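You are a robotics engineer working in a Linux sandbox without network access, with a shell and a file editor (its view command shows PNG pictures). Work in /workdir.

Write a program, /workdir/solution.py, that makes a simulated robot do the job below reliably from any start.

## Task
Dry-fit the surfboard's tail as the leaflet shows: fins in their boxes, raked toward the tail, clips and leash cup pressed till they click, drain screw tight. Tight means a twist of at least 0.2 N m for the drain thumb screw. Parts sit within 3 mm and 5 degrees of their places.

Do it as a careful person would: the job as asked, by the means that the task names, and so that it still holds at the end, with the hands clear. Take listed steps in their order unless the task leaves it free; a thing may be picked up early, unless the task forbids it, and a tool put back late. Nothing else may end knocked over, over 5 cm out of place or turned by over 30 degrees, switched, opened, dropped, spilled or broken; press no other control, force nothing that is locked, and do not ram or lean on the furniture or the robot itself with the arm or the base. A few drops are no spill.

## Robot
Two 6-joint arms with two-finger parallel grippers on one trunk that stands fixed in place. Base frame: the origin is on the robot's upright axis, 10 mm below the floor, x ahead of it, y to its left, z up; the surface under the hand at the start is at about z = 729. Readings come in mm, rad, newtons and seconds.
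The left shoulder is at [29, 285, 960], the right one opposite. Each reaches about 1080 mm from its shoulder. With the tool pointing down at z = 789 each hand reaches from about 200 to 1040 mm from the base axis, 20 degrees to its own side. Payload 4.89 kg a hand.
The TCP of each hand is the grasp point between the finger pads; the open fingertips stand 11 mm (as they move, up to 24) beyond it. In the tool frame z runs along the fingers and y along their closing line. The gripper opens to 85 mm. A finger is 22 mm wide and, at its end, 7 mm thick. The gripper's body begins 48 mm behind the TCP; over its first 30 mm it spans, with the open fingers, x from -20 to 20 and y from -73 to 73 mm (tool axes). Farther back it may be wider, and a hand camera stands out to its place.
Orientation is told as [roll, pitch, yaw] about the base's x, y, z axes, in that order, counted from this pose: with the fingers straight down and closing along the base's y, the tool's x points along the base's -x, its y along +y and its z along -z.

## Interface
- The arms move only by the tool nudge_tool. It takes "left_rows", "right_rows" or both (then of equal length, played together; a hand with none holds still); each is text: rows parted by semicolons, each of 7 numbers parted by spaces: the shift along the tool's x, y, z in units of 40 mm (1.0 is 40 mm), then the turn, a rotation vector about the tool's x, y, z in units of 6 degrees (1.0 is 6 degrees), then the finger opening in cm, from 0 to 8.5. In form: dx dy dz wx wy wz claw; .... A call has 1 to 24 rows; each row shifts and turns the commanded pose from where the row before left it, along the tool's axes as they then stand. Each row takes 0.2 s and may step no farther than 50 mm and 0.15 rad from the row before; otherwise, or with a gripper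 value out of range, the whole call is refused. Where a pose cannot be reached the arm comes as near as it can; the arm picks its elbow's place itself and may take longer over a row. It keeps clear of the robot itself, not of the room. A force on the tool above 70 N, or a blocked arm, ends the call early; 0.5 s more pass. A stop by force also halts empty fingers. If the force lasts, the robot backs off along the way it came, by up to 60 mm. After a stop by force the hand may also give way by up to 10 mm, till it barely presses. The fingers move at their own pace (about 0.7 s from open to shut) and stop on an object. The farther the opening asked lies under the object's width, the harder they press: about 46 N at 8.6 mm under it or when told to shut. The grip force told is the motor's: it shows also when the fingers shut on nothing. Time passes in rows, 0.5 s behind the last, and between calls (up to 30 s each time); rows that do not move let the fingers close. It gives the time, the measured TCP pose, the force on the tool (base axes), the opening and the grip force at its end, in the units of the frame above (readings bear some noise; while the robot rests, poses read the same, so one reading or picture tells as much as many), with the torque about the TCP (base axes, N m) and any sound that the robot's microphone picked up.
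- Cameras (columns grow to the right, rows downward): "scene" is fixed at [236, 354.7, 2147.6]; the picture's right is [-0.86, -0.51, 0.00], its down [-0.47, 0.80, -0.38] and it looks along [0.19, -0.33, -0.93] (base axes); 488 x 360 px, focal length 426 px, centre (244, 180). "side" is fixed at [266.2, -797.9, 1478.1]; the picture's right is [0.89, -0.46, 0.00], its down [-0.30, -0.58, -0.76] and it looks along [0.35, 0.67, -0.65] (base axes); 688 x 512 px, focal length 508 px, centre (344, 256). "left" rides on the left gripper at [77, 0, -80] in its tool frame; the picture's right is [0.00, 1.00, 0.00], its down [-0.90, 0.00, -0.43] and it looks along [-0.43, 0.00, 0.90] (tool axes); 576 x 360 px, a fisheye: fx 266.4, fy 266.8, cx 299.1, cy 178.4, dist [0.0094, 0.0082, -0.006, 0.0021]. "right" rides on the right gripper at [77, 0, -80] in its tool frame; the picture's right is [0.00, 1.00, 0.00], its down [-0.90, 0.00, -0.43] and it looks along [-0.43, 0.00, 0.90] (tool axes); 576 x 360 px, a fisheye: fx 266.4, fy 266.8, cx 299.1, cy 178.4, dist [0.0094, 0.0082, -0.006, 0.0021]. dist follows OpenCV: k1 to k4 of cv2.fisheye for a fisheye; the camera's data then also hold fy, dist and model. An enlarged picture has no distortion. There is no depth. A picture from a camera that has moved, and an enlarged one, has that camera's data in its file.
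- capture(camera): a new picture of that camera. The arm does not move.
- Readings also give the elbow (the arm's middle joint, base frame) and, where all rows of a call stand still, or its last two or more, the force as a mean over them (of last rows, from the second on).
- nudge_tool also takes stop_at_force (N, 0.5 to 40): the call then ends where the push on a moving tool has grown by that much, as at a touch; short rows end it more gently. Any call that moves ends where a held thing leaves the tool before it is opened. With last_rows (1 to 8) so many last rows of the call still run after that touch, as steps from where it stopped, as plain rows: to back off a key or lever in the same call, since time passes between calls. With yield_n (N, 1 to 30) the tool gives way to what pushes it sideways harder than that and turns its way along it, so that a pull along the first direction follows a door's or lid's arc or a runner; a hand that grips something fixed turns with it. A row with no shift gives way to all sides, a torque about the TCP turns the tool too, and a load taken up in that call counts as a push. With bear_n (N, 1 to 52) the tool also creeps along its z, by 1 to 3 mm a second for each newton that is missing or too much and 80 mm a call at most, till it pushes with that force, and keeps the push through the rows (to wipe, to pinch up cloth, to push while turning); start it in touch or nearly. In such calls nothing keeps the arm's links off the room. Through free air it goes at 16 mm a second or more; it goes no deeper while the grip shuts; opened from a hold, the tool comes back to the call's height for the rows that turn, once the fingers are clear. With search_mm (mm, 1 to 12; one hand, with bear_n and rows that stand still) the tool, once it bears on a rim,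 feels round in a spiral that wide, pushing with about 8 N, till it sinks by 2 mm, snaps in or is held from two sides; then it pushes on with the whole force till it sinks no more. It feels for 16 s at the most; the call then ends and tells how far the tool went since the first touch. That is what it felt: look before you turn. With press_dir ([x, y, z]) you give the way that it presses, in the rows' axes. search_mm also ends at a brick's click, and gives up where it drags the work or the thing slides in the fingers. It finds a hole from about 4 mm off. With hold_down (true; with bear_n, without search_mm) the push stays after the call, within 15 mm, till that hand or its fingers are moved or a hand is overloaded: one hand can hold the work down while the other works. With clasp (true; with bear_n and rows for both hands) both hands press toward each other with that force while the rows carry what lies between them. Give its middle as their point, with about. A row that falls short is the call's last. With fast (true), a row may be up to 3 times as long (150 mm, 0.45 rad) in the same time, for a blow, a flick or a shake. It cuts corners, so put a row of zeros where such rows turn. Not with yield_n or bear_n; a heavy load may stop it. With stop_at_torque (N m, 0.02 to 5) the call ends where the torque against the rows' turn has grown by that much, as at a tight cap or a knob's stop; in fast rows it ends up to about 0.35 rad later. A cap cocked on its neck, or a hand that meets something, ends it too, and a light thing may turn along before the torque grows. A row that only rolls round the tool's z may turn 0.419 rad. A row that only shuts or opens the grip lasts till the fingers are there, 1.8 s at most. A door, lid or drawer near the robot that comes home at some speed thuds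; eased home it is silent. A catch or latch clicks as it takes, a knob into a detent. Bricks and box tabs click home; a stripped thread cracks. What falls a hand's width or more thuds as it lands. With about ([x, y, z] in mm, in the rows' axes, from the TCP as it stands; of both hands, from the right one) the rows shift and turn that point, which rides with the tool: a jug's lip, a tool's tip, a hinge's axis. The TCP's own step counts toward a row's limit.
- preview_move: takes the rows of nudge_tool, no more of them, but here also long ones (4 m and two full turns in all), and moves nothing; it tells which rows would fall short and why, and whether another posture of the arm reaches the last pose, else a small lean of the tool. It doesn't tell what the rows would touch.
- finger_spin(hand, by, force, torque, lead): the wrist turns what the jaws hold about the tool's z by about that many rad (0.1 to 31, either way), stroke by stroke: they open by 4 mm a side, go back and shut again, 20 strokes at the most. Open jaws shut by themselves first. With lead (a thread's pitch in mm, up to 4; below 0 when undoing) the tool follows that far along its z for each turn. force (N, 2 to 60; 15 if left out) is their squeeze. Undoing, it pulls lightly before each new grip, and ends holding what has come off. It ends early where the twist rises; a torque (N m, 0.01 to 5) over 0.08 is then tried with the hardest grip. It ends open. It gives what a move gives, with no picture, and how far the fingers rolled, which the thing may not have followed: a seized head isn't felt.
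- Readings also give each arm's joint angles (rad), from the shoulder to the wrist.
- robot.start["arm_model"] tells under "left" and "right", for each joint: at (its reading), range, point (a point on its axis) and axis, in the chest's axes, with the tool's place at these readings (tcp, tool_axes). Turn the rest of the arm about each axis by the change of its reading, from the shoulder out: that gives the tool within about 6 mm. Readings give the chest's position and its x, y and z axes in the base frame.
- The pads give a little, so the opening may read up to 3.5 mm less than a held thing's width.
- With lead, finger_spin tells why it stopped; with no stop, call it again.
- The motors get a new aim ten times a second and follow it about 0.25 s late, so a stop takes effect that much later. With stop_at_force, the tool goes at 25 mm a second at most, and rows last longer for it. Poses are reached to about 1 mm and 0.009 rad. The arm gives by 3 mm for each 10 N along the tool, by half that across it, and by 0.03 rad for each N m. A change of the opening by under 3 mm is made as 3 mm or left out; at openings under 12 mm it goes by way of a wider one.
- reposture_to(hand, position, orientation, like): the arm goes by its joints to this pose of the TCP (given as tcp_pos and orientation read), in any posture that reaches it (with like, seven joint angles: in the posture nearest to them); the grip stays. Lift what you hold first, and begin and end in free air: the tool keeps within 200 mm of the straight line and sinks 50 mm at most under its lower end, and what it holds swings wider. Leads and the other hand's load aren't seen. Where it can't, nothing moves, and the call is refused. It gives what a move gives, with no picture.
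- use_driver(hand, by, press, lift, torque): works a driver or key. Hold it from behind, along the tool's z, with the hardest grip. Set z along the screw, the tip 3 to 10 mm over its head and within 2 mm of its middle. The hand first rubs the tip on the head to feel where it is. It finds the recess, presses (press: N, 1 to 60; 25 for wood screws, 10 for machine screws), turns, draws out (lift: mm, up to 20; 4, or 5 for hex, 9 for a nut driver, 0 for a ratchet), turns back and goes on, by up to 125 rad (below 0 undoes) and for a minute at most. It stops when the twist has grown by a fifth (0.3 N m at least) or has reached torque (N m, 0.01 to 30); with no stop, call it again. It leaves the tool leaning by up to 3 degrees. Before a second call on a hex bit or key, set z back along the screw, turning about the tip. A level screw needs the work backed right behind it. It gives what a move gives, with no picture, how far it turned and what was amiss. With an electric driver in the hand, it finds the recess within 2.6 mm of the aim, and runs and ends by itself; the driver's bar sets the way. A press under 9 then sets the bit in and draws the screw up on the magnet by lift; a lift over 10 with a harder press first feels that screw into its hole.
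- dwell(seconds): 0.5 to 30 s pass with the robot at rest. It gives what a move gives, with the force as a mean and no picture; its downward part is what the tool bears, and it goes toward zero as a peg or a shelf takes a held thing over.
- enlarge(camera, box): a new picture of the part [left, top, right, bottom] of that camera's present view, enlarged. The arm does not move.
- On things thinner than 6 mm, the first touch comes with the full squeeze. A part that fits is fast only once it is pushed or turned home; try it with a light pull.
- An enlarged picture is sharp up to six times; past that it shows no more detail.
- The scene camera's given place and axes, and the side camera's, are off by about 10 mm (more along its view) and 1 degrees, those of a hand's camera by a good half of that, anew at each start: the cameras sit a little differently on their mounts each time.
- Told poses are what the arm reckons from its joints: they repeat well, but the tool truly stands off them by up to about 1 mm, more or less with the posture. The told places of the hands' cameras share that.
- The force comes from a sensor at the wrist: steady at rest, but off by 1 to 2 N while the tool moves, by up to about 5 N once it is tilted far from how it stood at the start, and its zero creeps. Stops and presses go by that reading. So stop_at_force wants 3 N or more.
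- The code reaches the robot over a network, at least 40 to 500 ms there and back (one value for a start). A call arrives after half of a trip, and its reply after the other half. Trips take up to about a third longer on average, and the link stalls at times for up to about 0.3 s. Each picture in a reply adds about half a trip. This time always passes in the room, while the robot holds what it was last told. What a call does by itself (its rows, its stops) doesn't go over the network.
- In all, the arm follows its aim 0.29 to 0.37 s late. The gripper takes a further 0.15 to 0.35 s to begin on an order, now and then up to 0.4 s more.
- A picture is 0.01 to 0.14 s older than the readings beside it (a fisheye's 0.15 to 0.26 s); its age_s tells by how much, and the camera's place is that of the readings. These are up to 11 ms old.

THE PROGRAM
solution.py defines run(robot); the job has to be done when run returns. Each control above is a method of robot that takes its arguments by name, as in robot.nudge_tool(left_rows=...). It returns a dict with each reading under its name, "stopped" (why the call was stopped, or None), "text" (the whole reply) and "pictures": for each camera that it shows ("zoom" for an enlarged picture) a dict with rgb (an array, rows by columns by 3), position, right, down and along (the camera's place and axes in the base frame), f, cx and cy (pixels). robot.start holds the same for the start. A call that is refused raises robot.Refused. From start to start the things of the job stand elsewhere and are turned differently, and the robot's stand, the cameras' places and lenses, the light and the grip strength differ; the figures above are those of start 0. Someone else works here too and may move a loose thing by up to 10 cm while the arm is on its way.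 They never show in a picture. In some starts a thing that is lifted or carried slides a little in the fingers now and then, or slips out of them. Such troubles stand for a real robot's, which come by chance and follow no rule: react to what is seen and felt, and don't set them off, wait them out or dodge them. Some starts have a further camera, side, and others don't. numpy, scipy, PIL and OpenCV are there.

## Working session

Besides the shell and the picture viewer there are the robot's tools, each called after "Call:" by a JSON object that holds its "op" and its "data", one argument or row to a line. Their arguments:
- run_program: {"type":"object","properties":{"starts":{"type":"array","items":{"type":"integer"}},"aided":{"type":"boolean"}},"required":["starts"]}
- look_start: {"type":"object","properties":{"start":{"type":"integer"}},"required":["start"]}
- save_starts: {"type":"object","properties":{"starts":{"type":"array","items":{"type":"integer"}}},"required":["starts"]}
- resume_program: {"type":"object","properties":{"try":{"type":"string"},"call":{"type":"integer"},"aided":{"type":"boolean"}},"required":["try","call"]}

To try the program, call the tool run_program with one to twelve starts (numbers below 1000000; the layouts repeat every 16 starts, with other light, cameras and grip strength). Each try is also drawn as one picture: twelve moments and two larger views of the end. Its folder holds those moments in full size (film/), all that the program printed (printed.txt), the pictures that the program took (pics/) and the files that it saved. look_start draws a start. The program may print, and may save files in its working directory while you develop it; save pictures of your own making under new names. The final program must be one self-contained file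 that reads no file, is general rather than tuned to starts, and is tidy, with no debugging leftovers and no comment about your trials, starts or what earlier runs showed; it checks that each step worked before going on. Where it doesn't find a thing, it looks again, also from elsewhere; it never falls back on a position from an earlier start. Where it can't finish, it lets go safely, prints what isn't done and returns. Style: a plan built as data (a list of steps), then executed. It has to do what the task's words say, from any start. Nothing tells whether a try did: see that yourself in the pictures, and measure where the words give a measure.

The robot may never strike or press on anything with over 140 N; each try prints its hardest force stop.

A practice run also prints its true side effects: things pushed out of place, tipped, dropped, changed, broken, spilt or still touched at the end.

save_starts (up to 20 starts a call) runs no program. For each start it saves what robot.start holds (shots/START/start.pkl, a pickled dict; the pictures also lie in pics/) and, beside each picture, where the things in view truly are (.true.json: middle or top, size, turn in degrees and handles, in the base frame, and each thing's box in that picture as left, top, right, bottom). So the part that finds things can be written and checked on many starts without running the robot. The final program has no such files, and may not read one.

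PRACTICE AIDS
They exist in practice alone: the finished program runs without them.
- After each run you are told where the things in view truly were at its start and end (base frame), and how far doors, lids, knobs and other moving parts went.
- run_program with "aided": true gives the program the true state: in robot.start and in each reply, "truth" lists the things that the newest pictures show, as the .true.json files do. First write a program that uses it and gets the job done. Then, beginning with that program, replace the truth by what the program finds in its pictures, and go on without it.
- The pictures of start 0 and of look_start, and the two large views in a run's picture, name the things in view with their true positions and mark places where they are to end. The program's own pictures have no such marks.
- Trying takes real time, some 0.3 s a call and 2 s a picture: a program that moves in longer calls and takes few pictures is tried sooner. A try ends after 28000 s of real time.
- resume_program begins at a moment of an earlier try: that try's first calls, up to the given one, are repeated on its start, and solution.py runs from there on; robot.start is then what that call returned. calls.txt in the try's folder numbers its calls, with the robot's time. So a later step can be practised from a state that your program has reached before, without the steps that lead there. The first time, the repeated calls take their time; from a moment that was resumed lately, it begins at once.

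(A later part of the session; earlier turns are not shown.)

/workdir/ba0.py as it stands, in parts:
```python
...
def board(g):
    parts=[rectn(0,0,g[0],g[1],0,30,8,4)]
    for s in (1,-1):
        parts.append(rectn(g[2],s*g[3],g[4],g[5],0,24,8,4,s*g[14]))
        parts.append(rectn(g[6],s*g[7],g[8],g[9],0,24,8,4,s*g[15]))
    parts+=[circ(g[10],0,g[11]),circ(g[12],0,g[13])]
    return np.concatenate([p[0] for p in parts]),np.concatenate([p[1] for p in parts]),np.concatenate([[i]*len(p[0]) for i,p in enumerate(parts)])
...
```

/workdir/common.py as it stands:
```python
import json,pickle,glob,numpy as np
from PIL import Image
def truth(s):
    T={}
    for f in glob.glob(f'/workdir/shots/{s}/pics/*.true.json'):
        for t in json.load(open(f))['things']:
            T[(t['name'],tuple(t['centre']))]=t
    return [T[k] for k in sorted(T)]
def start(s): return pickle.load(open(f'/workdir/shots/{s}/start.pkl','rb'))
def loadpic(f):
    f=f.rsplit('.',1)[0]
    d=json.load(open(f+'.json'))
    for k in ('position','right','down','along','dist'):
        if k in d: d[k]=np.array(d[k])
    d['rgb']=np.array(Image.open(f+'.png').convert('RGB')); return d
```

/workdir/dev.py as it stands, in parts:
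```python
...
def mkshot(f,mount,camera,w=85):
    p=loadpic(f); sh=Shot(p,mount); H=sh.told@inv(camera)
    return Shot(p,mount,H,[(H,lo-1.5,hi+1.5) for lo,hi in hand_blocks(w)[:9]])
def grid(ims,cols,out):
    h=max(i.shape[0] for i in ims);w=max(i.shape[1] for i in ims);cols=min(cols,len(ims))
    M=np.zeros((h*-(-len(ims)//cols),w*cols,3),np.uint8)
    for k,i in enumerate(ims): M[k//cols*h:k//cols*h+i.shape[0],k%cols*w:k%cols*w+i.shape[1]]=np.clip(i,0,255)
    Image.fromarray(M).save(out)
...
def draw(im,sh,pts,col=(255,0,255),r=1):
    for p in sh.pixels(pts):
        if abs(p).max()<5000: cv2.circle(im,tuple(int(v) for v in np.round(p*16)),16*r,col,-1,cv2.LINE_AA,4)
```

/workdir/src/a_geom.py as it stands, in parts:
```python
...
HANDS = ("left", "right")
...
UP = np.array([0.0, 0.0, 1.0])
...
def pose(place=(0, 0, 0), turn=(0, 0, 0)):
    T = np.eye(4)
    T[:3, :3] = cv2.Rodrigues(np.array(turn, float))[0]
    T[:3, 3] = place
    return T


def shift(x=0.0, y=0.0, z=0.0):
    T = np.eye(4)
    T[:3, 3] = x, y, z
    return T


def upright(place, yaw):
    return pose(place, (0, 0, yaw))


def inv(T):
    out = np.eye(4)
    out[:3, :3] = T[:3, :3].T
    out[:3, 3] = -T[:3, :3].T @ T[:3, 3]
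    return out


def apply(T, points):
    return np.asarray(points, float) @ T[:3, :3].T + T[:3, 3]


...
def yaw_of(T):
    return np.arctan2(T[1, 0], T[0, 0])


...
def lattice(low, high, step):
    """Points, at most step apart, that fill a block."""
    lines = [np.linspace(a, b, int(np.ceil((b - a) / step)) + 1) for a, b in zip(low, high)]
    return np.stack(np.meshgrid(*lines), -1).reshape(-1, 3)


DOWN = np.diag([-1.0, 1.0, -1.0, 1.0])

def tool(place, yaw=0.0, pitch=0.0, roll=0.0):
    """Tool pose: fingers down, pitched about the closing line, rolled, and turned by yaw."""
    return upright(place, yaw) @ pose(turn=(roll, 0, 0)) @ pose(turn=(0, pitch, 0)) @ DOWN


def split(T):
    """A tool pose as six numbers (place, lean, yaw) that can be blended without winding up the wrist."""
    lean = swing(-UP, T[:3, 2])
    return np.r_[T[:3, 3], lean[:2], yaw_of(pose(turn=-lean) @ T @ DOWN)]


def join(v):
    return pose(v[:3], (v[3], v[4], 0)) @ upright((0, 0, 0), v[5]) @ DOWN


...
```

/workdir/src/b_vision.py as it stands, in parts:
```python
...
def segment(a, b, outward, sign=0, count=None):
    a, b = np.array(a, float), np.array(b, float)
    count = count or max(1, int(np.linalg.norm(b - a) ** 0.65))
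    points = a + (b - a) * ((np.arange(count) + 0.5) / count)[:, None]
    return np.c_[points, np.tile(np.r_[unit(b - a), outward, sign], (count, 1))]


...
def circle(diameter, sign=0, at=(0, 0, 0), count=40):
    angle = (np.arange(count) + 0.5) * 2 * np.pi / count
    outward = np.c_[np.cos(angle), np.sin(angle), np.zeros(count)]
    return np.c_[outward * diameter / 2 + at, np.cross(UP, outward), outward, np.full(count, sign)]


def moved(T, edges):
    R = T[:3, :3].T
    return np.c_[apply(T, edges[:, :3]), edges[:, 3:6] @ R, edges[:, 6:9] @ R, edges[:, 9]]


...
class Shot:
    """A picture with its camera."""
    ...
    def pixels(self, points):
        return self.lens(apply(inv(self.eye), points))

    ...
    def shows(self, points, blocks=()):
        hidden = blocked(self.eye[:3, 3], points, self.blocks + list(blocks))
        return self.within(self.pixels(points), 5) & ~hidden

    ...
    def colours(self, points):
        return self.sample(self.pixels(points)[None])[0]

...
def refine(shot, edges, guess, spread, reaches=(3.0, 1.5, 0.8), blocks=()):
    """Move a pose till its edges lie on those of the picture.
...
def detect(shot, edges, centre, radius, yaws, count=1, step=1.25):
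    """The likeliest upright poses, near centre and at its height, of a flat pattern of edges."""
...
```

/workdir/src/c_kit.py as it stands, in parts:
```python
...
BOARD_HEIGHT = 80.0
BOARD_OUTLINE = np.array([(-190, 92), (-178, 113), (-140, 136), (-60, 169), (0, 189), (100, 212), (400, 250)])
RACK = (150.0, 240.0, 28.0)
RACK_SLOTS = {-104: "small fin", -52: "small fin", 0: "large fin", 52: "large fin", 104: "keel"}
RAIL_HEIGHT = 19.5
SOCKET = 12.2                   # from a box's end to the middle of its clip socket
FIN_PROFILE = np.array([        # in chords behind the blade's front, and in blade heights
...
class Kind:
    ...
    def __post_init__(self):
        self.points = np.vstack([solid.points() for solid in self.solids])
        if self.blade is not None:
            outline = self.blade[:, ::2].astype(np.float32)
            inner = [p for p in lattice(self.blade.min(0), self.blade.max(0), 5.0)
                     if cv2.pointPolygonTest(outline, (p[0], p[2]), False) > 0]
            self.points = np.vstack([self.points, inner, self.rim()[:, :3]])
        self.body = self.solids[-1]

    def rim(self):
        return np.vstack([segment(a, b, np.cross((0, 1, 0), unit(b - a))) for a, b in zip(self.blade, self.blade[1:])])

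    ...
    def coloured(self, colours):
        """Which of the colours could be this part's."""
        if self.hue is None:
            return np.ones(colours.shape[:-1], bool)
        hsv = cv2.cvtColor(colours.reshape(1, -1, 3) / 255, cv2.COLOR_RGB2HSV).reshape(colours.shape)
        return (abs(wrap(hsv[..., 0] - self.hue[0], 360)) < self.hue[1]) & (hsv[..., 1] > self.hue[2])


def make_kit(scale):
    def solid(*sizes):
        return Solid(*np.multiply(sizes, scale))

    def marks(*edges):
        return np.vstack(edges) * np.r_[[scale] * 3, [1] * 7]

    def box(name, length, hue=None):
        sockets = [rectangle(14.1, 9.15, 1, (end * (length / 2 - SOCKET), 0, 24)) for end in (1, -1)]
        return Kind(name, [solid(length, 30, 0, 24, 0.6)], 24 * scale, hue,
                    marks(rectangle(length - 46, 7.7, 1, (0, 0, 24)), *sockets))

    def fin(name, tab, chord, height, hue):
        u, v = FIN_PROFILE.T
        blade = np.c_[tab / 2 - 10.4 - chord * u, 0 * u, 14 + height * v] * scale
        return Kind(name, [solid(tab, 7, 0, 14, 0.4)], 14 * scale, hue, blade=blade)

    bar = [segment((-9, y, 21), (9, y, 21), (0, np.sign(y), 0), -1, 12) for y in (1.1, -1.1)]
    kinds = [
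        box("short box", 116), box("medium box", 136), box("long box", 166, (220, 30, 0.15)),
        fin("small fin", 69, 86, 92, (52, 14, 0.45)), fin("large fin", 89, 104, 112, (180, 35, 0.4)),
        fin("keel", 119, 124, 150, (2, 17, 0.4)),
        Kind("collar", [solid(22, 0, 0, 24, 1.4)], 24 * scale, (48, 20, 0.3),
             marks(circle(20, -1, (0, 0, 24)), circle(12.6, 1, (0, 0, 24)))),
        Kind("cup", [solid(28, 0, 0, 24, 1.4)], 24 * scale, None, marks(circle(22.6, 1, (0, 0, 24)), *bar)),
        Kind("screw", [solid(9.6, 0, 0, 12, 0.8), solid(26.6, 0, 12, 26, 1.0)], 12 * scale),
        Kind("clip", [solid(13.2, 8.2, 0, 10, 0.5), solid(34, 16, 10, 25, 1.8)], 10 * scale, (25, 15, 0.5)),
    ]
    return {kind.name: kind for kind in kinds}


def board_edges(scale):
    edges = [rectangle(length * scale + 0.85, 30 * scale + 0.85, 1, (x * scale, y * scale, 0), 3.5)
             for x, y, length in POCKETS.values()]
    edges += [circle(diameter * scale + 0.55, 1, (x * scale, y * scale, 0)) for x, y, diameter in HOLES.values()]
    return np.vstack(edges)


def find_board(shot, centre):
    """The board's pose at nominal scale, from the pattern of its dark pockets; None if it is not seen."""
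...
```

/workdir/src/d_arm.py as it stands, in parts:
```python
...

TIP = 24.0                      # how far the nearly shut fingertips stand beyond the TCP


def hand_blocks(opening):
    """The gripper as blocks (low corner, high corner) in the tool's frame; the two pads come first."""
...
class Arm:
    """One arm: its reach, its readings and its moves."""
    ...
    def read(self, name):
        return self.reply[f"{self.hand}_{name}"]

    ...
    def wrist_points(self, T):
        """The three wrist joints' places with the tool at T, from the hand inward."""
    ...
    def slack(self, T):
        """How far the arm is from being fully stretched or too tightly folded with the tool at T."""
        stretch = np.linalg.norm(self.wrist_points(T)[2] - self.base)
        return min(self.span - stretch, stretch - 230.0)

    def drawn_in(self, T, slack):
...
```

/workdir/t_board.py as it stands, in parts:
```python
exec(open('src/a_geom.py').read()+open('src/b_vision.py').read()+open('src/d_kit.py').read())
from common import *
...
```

View /workdir/v/m.png

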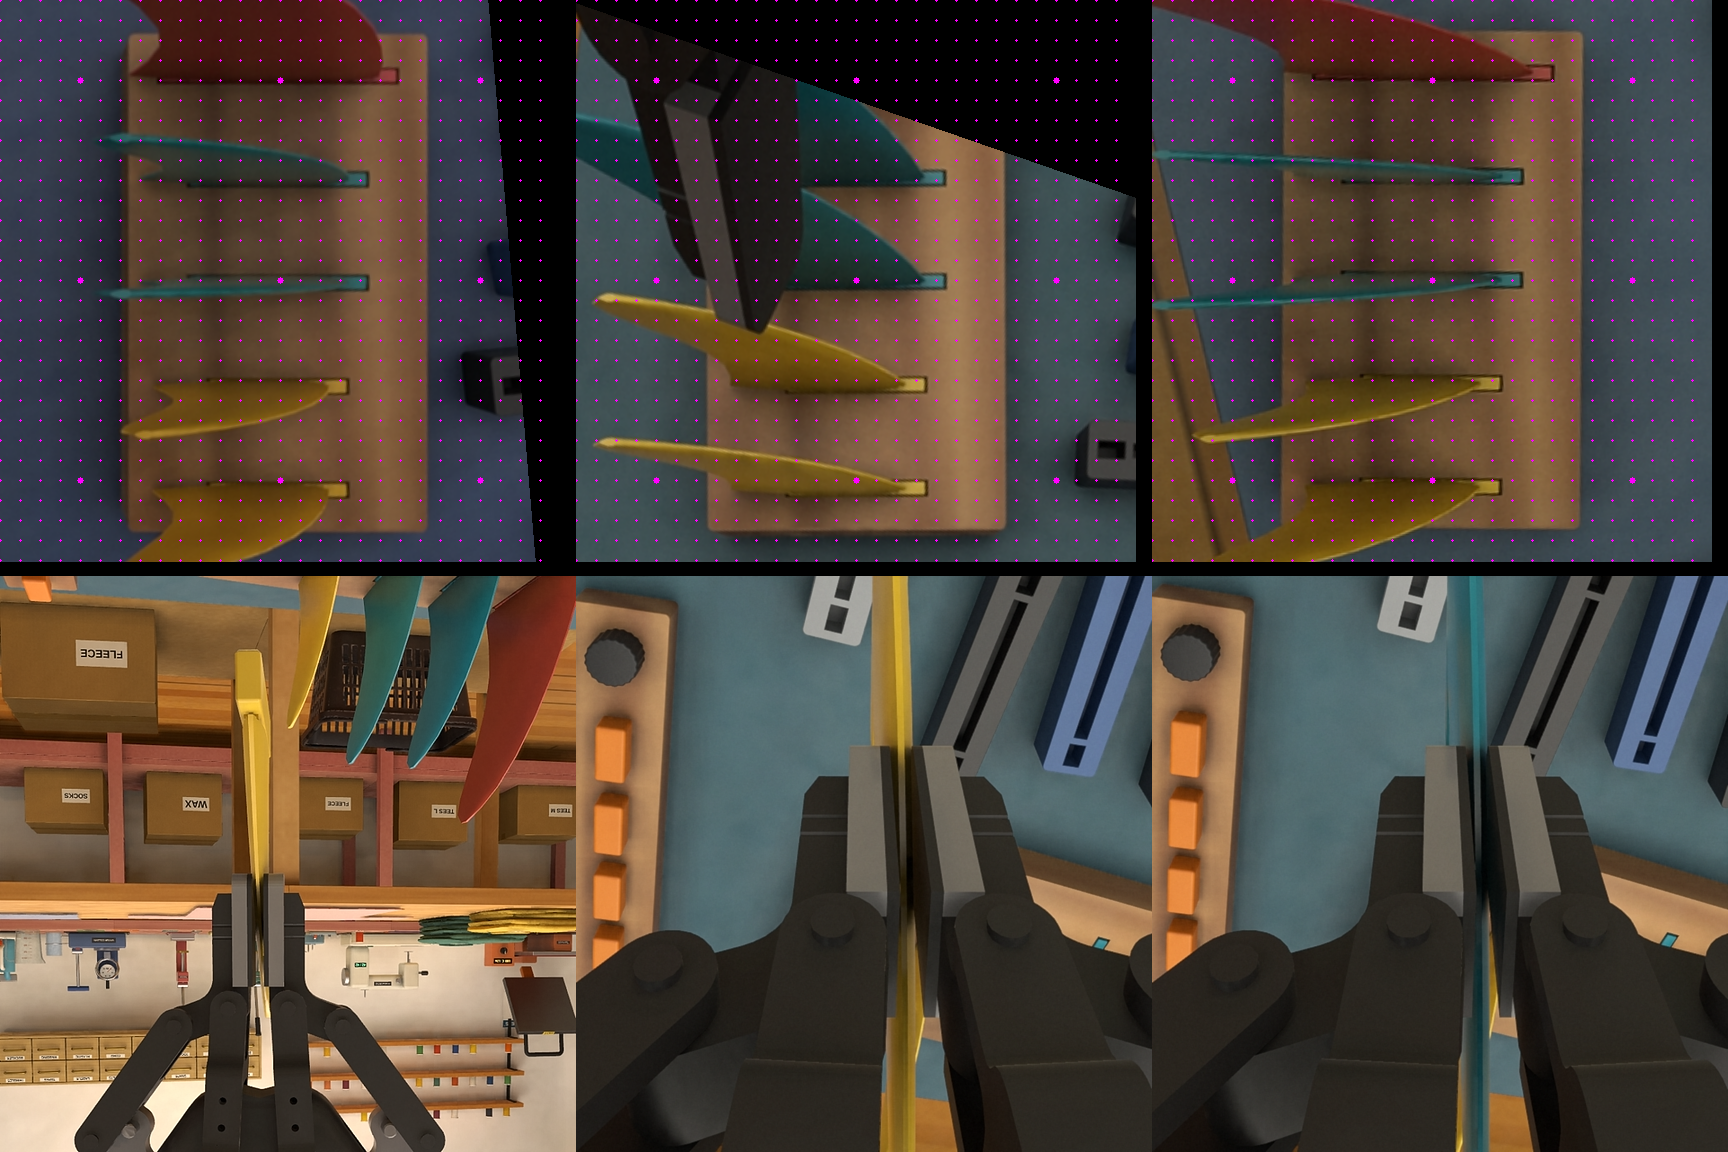

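```bash
cd /workdir && python3 - <<'E'
s=open('src/c_kit.py').read()
s=s.replace('RACK = (150.0, 240.0, 28.0)','RACK = np.array([149.5, 248.0, 28.0])')
s=s.replace('{-104: "small fin", -52: "small fin", 0: "large fin", 52: "large fin", 104: "keel"}','{104: "small fin", 52: "small fin", 0: "large fin", -52: "large fin", -104: "keel"}')
s=s.replace('''        self.body = self.solids[-1]
''','''        self.body = self.solids[-1]
        self.low, self.high = self.points.min(0), self.points.max(0)
        self.middle = (self.low + self.high) / 2
''')
s=s.replace('''

def make_kit(scale):''','''
    def colour_share(self, shot, T):
        """How much of the part, if it is at T, has the right colour in the picture."""
        points = apply(T, self.points + 0.2 * (self.points.mean(0) - self.points))
        if self.blade is None:
            points = points[points[:, 2] > points[:, 2].max() - 3]
        points = points[shot.shows(points)]
        return self.coloured(shot.colours(points)).mean() if len(points) else 0.0

    def measure(self, shot, T, about, spread, reaches=(3.0, 1.5, 0.8), blocks=()):
        """The part's pose improved from a picture, moving along and about the axes of the frame about."""
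        edges = moved(inv(about) @ T, self.edges(apply(inv(T), shot.eye[:3, 3])))
        fitted, share = refine(shot, edges, about, spread, reaches, blocks)
        return fitted @ inv(about) @ T, share

    def spot(self, shot, centre, radius, count=1, face=(0, 0, 0)):
        """Poses and scores of such parts that rest, turned by face, on the level surface through centre."""
        rest = pose(turn=face) @ shift(*-self.middle)
        rest[2, 3] -= apply(rest, self.points)[:, 2].min()
        pattern = moved(rest, self.edges(apply(inv(rest), 400 * UP)))
        height, size = pattern[:, 2].mean(), np.linalg.norm(pattern[:, :2], axis=1).max()
        yaws = np.arange(0, 2 * np.pi if np.any(face) else np.pi, 4 / size)
        found = []
        for place in detect(shot, pattern, centre + height * UP, radius, yaws, count):
            T, share = self.measure(shot, place @ shift(z=-height) @ rest, place, LEVEL)
            if shot.shows(apply(T, self.points)).mean() > 0.9 and self.colour_share(shot, T) > 0.4:
                found.append((T, share))
        return found


def make_kit(scale):''')
s=s.replace("SOCKET = 12.2 ","LEVEL = (3, 3, 0.5, 0.005, 0.005, 0.2)      # how unsure the pose of a thing on a level surface is\nSOCKET = 12.2 ")
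open('src/c_kit.py','w').write(s)
E
cat > t_spot.py <<'E'
exec(open('/workdir/dev.py').read())
import time
A=pickle.load(open('sv.pkl','rb'));ims=[]
NAME={'short box':'short fin box','medium box':'medium fin box','long box':'long fin box','collar':'drain collar','clip':'lock clip'}
res={}
for st,D in A.items():
    s=D['scale'];B=D['board']; tb=B[2,3]-80*s; kit=make_kit(s); t0=time.time()
    for a in D['sv']:
        sh=mkshot(*a); ray=sh.hand_pose[:3,:3]@[-.3,0,.954]; c=sh.eye[:3,3]+ray*(tb-sh.eye[2,3])/ray[2]
        for n,cnt,z in (('short box',3,0),('medium box',3,0),('long box',2,0),('collar',3,0),('cup',3,0),('screw',3,7.5),('clip',7,9.5)):
            for T,q in kit[n].spot(sh,c+z*s*UP,230,cnt):
                if n in NAME:
                    e=min(np.linalg.norm(T[:2,3]-t['centre'][:2]) for t in truth(st) if t['name']==NAME[n])
                    res.setdefault((n,e<3),[]).append((round(q,2),round(e,1)))
                else: res.setdefault((n,st),[]).append((round(q,2),*T[:2,3].round()))
    print(st,time.time()-t0)
for k in sorted(res):
    v=np.array(sorted(res[k]))
    if k[0] in NAME: print(k,len(v),(v[:8,0],np.median(v[:,0]),v[:,1].max()) if k[1] else v[-6:,0])
    else: print(k,v[-6:].tolist())
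E
python3 t_spot.py
```

```text
0 24.94021701812744
2 23.461943864822388
3 25.817490816116333
6 23.950677633285522
13 24.372024059295654
15 21.698670864105225
('clip', np.False_) 14 [0.61 0.61 0.64 0.69 0.72 0.78]
('clip', np.True_) 45 (array([0.53, 0.56, 0.56, 0.59, 0.64, 0.65, 0.66, 0.66]), np.float64(0.81), np.float64(2.5))
('collar', np.False_) 2 [0.13 0.26]
('collar', np.True_) 11 (array([0.82, 0.85, 0.86, 0.87, 0.89, 0.9 , 0.9 , 0.92]), np.float64(0.9), np.float64(2.8))
('cup', 0) [[0.29, 737.0, -102.0], [0.31, 457.0, -191.0], [0.35, 773.0, -286.0], [0.43, 533.0, -104.0], [0.91, 513.0, -2.0], [0.93, 516.0, -3.0]]
('cup', 2) [[0.34, 655.0, -211.0], [0.36, 588.0, 113.0], [0.37, 589.0, 100.0], [0.78, 576.0, -1.0], [0.84, 577.0, -1.0], [0.93, 577.0, -1.0]]
('cup', 3) [[0.32, 484.0, -10.0], [0.34, 500.0, 139.0], [0.37, 946.0, 30.0], [0.38, 485.0, -5.0], [0.92, 498.0, 153.0], [0.98, 499.0, 150.0]]
('cup', 6) [[0.33, 522.0, -124.0], [0.37, 529.0, -205.0], [0.38, 527.0, -217.0], [0.47, 526.0, -5.0], [0.89, 523.0, -109.0], [0.98, 524.0, -108.0]]
('cup', 13) [[0.33, 581.0, -254.0], [0.34, 956.0, -10.0], [0.35, 514.0, -245.0], [0.36, 775.0, -303.0], [0.39, 964.0, -38.0], [0.95, 474.0, -77.0]]
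('cup', 15) [[0.39, 558.0, -173.0], [0.4, 588.0, 53.0], [0.49, 626.0, 190.0], [0.73, 578.0, 62.0], [0.79, 580.0, 61.0], [0.98, 580.0, 63.0]]
('long box', np.False_) 21 [0.6  0.61 0.61 0.62 0.62 0.63]
('long box', np.True_) 8 (array([0.85, 0.93, 0.93, 0.96, 0.97, 0.98, 0.99, 1.  ]), np.float64(0.965), np.float64(1.7))
('medium box', np.False_) 55 [0.73 0.74 0.74 0.76 0.8  0.81]
('medium box', np.True_) 17 (array([0.87, 0.88, 0.93, 0.94, 0.95, 0.95, 0.96, 0.96]), np.float64(0.97), np.float64(1.7))
('screw', 0) [[0.52, 782.0, -152.0], [0.52, 919.0, -321.0], [0.55, 532.0, -120.0], [0.71, 455.0, -188.0], [0.81, 513.0, 9.0], [0.95, 455.0, -188.0]]
('screw', 2) [[0.55, 575.0, -2.0], [0.55, 598.0, 102.0], [0.55, 673.0, -109.0], [0.95, 671.0, -104.0], [1.0, 671.0, -104.0], [1.0, 671.0, -103.0]]
('screw', 3) [[0.43, 504.0, -169.0], [0.43, 783.0, -36.0], [0.5, 497.0, 145.0], [0.69, 499.0, 153.0], [0.93, 485.0, -9.0], [0.98, 484.0, -7.0]]
('screw', 6) [[0.54, 978.0, -162.0], [0.57, 522.0, -127.0], [0.57, 529.0, 8.0], [0.8, 528.0, -211.0], [0.82, 522.0, -104.0], [0.95, 528.0, -209.0]]
('screw', 13) [[0.48, 549.0, -48.0], [0.48, 712.0, -43.0], [0.48, 780.0, -183.0], [0.69, 476.0, -75.0], [0.98, 512.0, -249.0], [1.0, 513.0, -248.0]]
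('screw', 15) [[0.5, 571.0, 74.0], [0.57, 550.0, -218.0], [0.6, 578.0, 64.0], [0.62, 579.0, 58.0], [1.0, 569.0, -115.0], [1.0, 569.0, -114.0]]
('short box', np.False_) 51 [0.76 0.76 0.78 0.79 0.85 0.86]
('short box', np.True_) 24 (array([0.79, 0.8 , 0.82, 0.82, 0.83, 0.85, 0.85, 0.86]), np.float64(0.89), np.float64(2.6))
```

```bash
cd /workdir && python3 - <<'E'
exec(open('/workdir/dev.py').read())
D=pickle.load(open('sv.pkl','rb'))[0];s=D['scale'];B=D['board']; tb=B[2,3]-80*s; kit=make_kit(s)
ims=[]
mts={'left':D['sv'][0][1:],'right':D['sv'][1][1:]}
for n,k,c,z in (('020','collar',(534,-110),0),('023','collar',(534,-110),0),('025','cup',(515,-2),0),('028','cup',(515,-2),0),('030','screw',(455,-188),7.5),('033','screw',(455,-188),7.5),('035','clip',(437,-296),9.5),('038','clip',(437,-296),9.5),('018','short box',(582,-120),0)):
    f=f'runs/007_start0/pics/{n}_zoom.png'; sh=mkshot(f,*mts['right'])
    r=kit[k].spot(sh,np.r_[c,tb+z*s],60)
    im=sh.image.astype(np.uint8).copy()
    if r:
        T,q=r[0]; T2,q2=kit[k].measure(sh,T,T,(3,3,3,.005,.005,.1),(1.5,.8,.5)); print(k,T[:3,3],q,T2[:3,3],q2)
        draw(im,sh,apply(T,kit[k].edges(apply(inv(T),sh.eye[:3,3]))[:,:3]))
        p=sh.pixels(apply(T,kit[k].middle)).astype(int); p=np.clip(p,200,376); im=im[p[1]-200:p[1]+200,p[0]-200:p[0]+200]
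    ims.append(im[:400,:400])
grid(ims,5,'v/m.png')
E
```

```text
collar [ 534.77 -110.26  729.03] 1.0 [ 534.77 -110.27  729.28] 1.0
collar [ 535.18 -110.18  729.  ] 0.9523809523809523 [ 535.17 -110.25  729.12] 1.0
cup [515.06  -2.75 729.38] 0.9375 [515.11  -2.8  730.64] 0.9166666666666666
cup [515.89  -2.81 729.18] 0.9 [515.84  -3.14 729.75] 0.9090909090909091
screw [ 454.36 -187.94  736.69] 1.0 [ 454.36 -187.92  736.2 ] 1.0
screw [ 454.88 -187.83  737.  ] 0.6190476190476191 [ 454.75 -189.41  739.21] 1.0
clip [ 445.27 -244.42  738.54] 1.0 [ 445.27 -244.4   737.82] 1.0
clip [ 445.66 -244.3   738.8 ] 0.9444444444444444 [ 445.92 -243.36  737.04] 1.0
short box [ 583.46 -120.22  728.9 ] 0.9655172413793104 [ 583.46 -120.03  728.65] 0.9655172413793104
```

View /workdir/v/m.png

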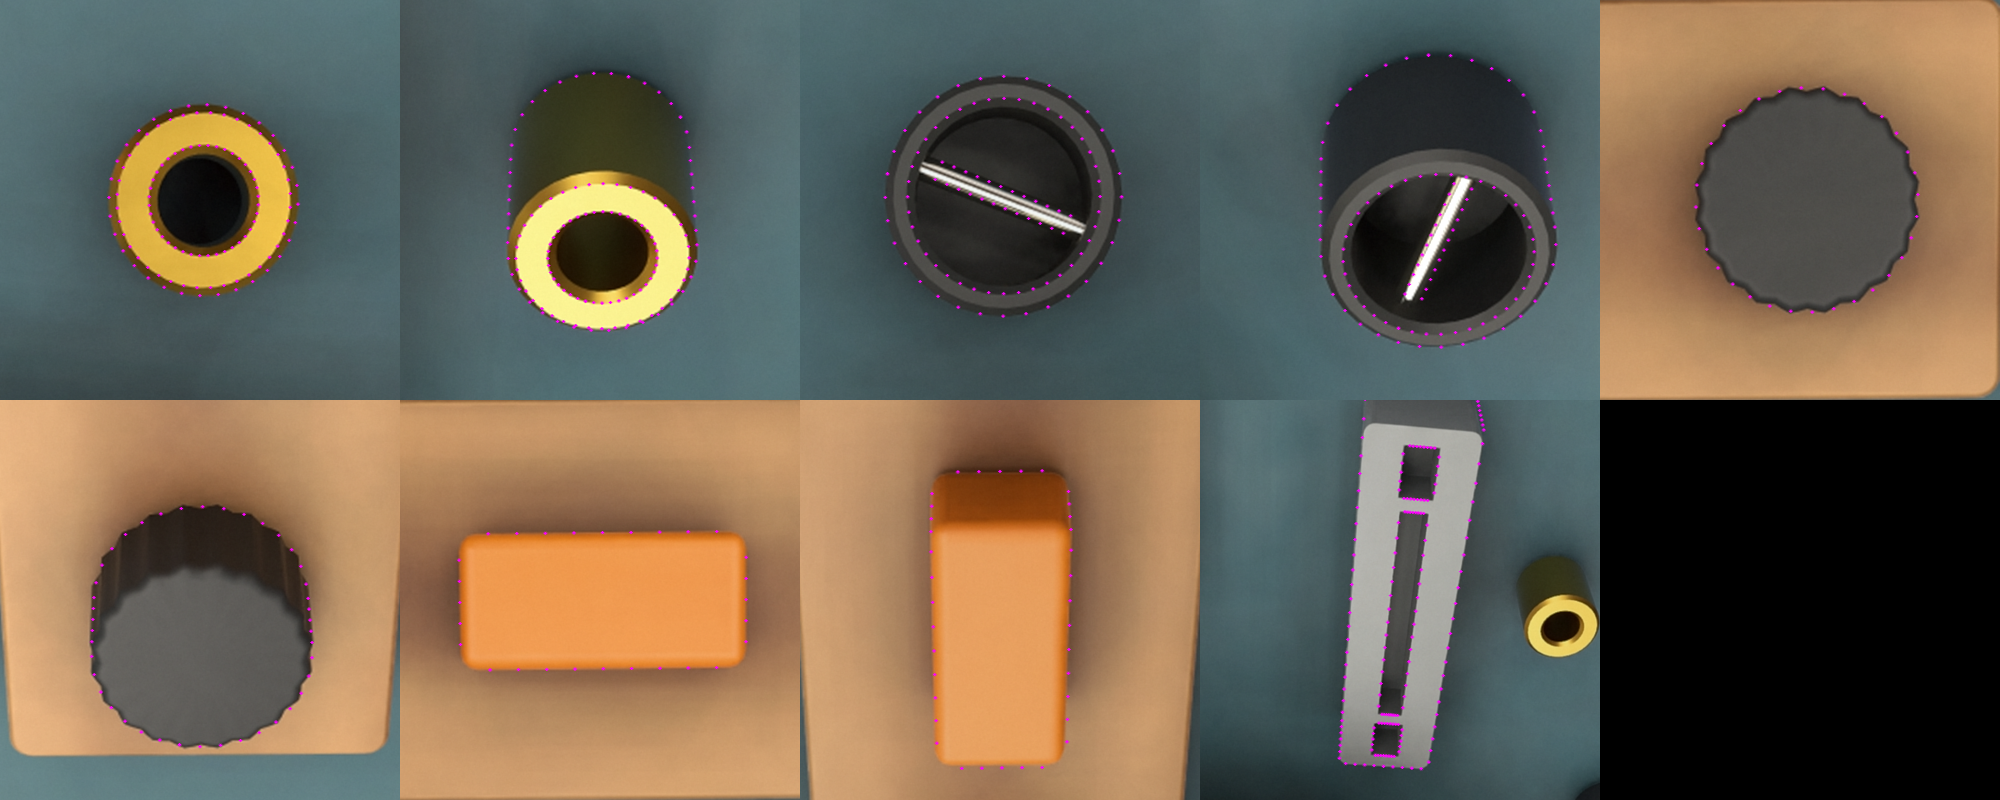

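```bash
cd /workdir && python3 - <<'E'
s=open('src/c_kit.py').read()
s=s.replace("segment((-9, y, 21), (9, y, 21), (0, np.sign(y), 0), -1, 12) for y in (1.1, -1.1)","segment((-9, y, 22.5), (9, y, 22.5), (0, np.sign(y), 0), -1, 12) for y in (0.9, -0.9)")
s=s.replace("None, marks(circle(22.6, 1, (0, 0, 24)), *bar)),","None,\n             marks(circle(22.6, 1, (0, 0, 24)), *bar)),")
open('src/c_kit.py','w').write(s)
s=open('src/a_geom.py').read()
s=s.replace('''DOWN = np.diag''','''def distances(points, blocks):
    """For each block (low corner, high corner) how far the nearest point lies outside it."""
    beyond = np.maximum(blocks[:, None, 0] - points, points - blocks[:, None, 1])
    return (np.linalg.norm(np.maximum(beyond, 0), axis=2) + np.minimum(beyond.max(2), 0)).min(1, initial=1e3)


def corners(blocks):
    return np.array([corner for block in blocks for corner in itertools.product(*np.transpose(block))])


DOWN = np.diag''')
open('src/a_geom.py','w').write(s)
s=open('src/d_arm.py').read()
s=s.replace('''        """How far the arm is from being fully stretched or too tightly folded with the tool at T."""
        stretch = np.linalg.norm(self.wrist_points(T)[2] - self.base)
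        return min(self.span - stretch, stretch - 230.0)
''','''        """How far the arm is from being fully stretched, folded or twisted with the tool at T."""
        way = self.wrist_points(T)[2] - self.base
        stretch, twist = np.linalg.norm(way), split(T)[5] - np.arctan2(way[1], way[0])
        return min(self.span - stretch, stretch - 230.0, 300 * (2.85 - abs(twist)))
''')
open('src/d_arm.py','w').write(s)
E
cat > src/e_bench.py <<'E'


# --------------------------------------------------------------- the bench

@dataclass(eq=False)
class Part:
    kind: Kind
    pose: np.ndarray                # where it was last seen at rest
    score: float = 1.0              # how well it was seen
    fitted: bool = False


class Bench:
    """What is known of the things on the table."""

    def __init__(self, board, scale):
        self.board, self.scale = board, scale
        self.table = board[2, 3] - BOARD_HEIGHT * scale
        self.kit = make_kit(scale)
        self.parts = []
        x, y, z = lattice((-190, -250, -30), (400, 250, 0), 10).T
        hull = np.c_[x, y * np.interp(x, *BOARD_OUTLINE.T) / 250, z][(z == 0) | (abs(y) == 250) | (x == -190)]
        self.furniture = {"board": apply(board, hull * scale)}

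    def cloud(self, without=None):
        """Points on everything that the arms have to keep clear of."""
        return np.vstack([*self.furniture.values()]
                         + [apply(part.pose, part.kind.points) for part in self.parts if part is not without])

    def room(self, arm, T, opening, cloud, load=None):
        """The room to spare around an arm with its tool at T, and around its load (kind, grasp)."""
        blocks = hand_blocks(opening)
        lowest = apply(T, corners(blocks))[:, 2].min()
        near = cloud[(cloud[:, 2] > lowest - 30) & (abs(cloud - T[:3, 3]).max(1) < 220)]
        wrist = arm.wrist_points(T)
        links = np.vstack([wrist, np.linspace(wrist[2], arm.base, 12)[1:6]])
        high = cloud[cloud[:, 2] > links[:, 2].min() - 110]
        room = [*(distances(apply(inv(T), near), blocks) - HAND_MARGINS), lowest - self.table,
                np.linalg.norm(high[:, None] - links, axis=2).min(initial=1e3) - 80, links[:, 2].min() - self.table - 80]
        if load:
            kind, held = load[0], T @ inv(load[1])
            lowest = apply(held, kind.points)[:, 2].min()
            near = cloud[cloud[:, 2] > lowest - 30]
            room += [*distances(apply(inv(held), near), np.array([(kind.low, kind.high)])), lowest - self.table]
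        return min(room)
E
python3 - <<'E'
s=open('/workdir/src/d_arm.py').read()
s=s.replace("beyond the TCP\n","beyond the TCP\nHAND_MARGINS = np.array([0.7] * 4 + [2.0] * 6 + [5.0] * 2)      # room that each of the hand's blocks needs\n",1)
open('/workdir/src/d_arm.py','w').write(s)
E
cat >> dev.py <<'E'
NAME={'short box':'short fin box','medium box':'medium fin box','long box':'long fin box','collar':'drain collar','clip':'lock clip','small fin':'small side fin','large fin':'large side fin','keel':'keel fin'}
def true_bench(st):
    d=start(st); sh=Shot(d['pictures']['left']); B=find_board(sh,np.array([700,250,800.]))
    B,q=refine(sh,board_edges(1),B,[10,10,10,.03,.03,.03],(8,4,2,1)); tr=truth(st)
    t=[t for t in tr if t['name']=='long fin box'][0]; sc=t['size'][0]/166
    p=sh.eye[:3,3]+(B[:3,3]-sh.eye[:3,3])*sc; p[2]=t['foot_top_z'][0]+80*sc
    b=Bench(upright(p,yaw_of(B)),sc)
    for n,tn in NAME.items():
        for t in tr:
            if t['name']==tn: k=b.kit[n]; b.parts.append(Part(k,upright(t['centre'],np.radians(t['yaw']))@shift(*-k.middle)))
    class Rb: start=d
    return b,{h:Arm(Rb,h) for h in HANDS}
E
python3 - <<'E'
exec(open('/workdir/dev.py').read())
def G(x,z,p,th): return upright((0,0,0),th)@tool((x,0,z),np.pi,p)@shift(z=-TIP)
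for st in range(16):
    b,A=true_bench(st); out=[]
    for grp in ('box','collar','fin','keel','clip'):
      for part in sorted([p for p in b.parts if grp in p.kind.name],key=lambda p:np.linalg.norm(p.pose[:3,3]-A['left'].base)):
        k=part.kind; cl=b.cloud(part); res='--'
        if k.blade is None:
          C=[(abs(x)/2+abs(p)+(10-bite)*4,x,p,bite,th) for x in ((0,12,-12,24,-24,36,-36) if grp=='box' else (0,)) for p in range(-45,46,5) for bite in (10,6) for th in ((0,np.pi) if grp!='collar' else np.arange(0,6.2,.52))]
          for h in HANDS:
            for c,x,p,bite,th in sorted(C):
                T=part.pose@G(x,k.high[2]-bite,np.radians(p),th)
                if A[h].slack(shift(z=60)@T)>6 and A[h].slack(T)>6 and b.room(A[h],T,2*k.high[1]+5,cl)>0: res=f'{h[0]}{x if x else ""}/{p}{"b" if bite<10 else ""}';break
            if res!='--':break
          out.append(res)
        b.parts.remove(part)
    print(st,' '.join(out[:5]),'|',out[5],'|',' '.join(out[6:]))
E
```

```text
0 l/0 l/0 l/0 l/20 r/0 | l/0 | l/0 l/0 l/0 l/0 l/-10
1 l/0 l/0 l/0 l/0 l/-10 | l/0 | l/0 l/0 l/0 l/0 l/0
2 l/0 l/0 l/-5 l/-25 -- | l/0 | l/0 l/0 l/0 l/-5 l/-15
3 l/0 l/0 l/0 l/0 l/0 | l/-5 | l/0 l/0 l/0 l/0 l/0
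4 l/0 l/0 l/0 l/0 l/0 | l/0 | l/0 l/0 l/0 l/0 l/0
5 l/0 l/0 l/0 l/0 l/-10 | l/0 | l/0 l/0 l/0 l/0 l/0
6 l/0 l/0 l/0 l/-10 r/0 | l/0 | l/0 l/0 l/0 l/-5 l/-15
7 l/0 l/0 l/0 l/-15 r/0 | l/0 | l/0 l/0 l/0 l/0 l/0
8 l/0 l/0 l/0 l/0 l/-15 | l/0 | l/0 l/0 l/0 l/0 l/0
9 l/0 l/0 l/0 l/0 l/-25 | l/0 | l/0 l/0 l/0 l/0 l/-10
10 l/0 l/0 l/0 l/-5 l/30 | l/0 | l/0 l/0 l/0 l/0 l/0
11 l/0 l/0 l/0 l/0 l/0 | l/-10 | l/0 l/0 l/0 l/0 l/0
12 l/0 l/0 l/0 l/0 l/0 | l/0 | l/0 l/0 l/0 l/0 l/0
13 l/0 l/0 l/-10 l/30 r/0 | l/0 | l/0 l/0 l/-5 l/-15 l/-25
14 l/0 l/0 l/0 l/0 l/0 | l/0 | l/0 l/0 l/0 l/0 l/0
15 l/0 l/0 l/0 l/-30 r/-25 | l/0 | l/0 l/0 l/0 l/0 l/0
```

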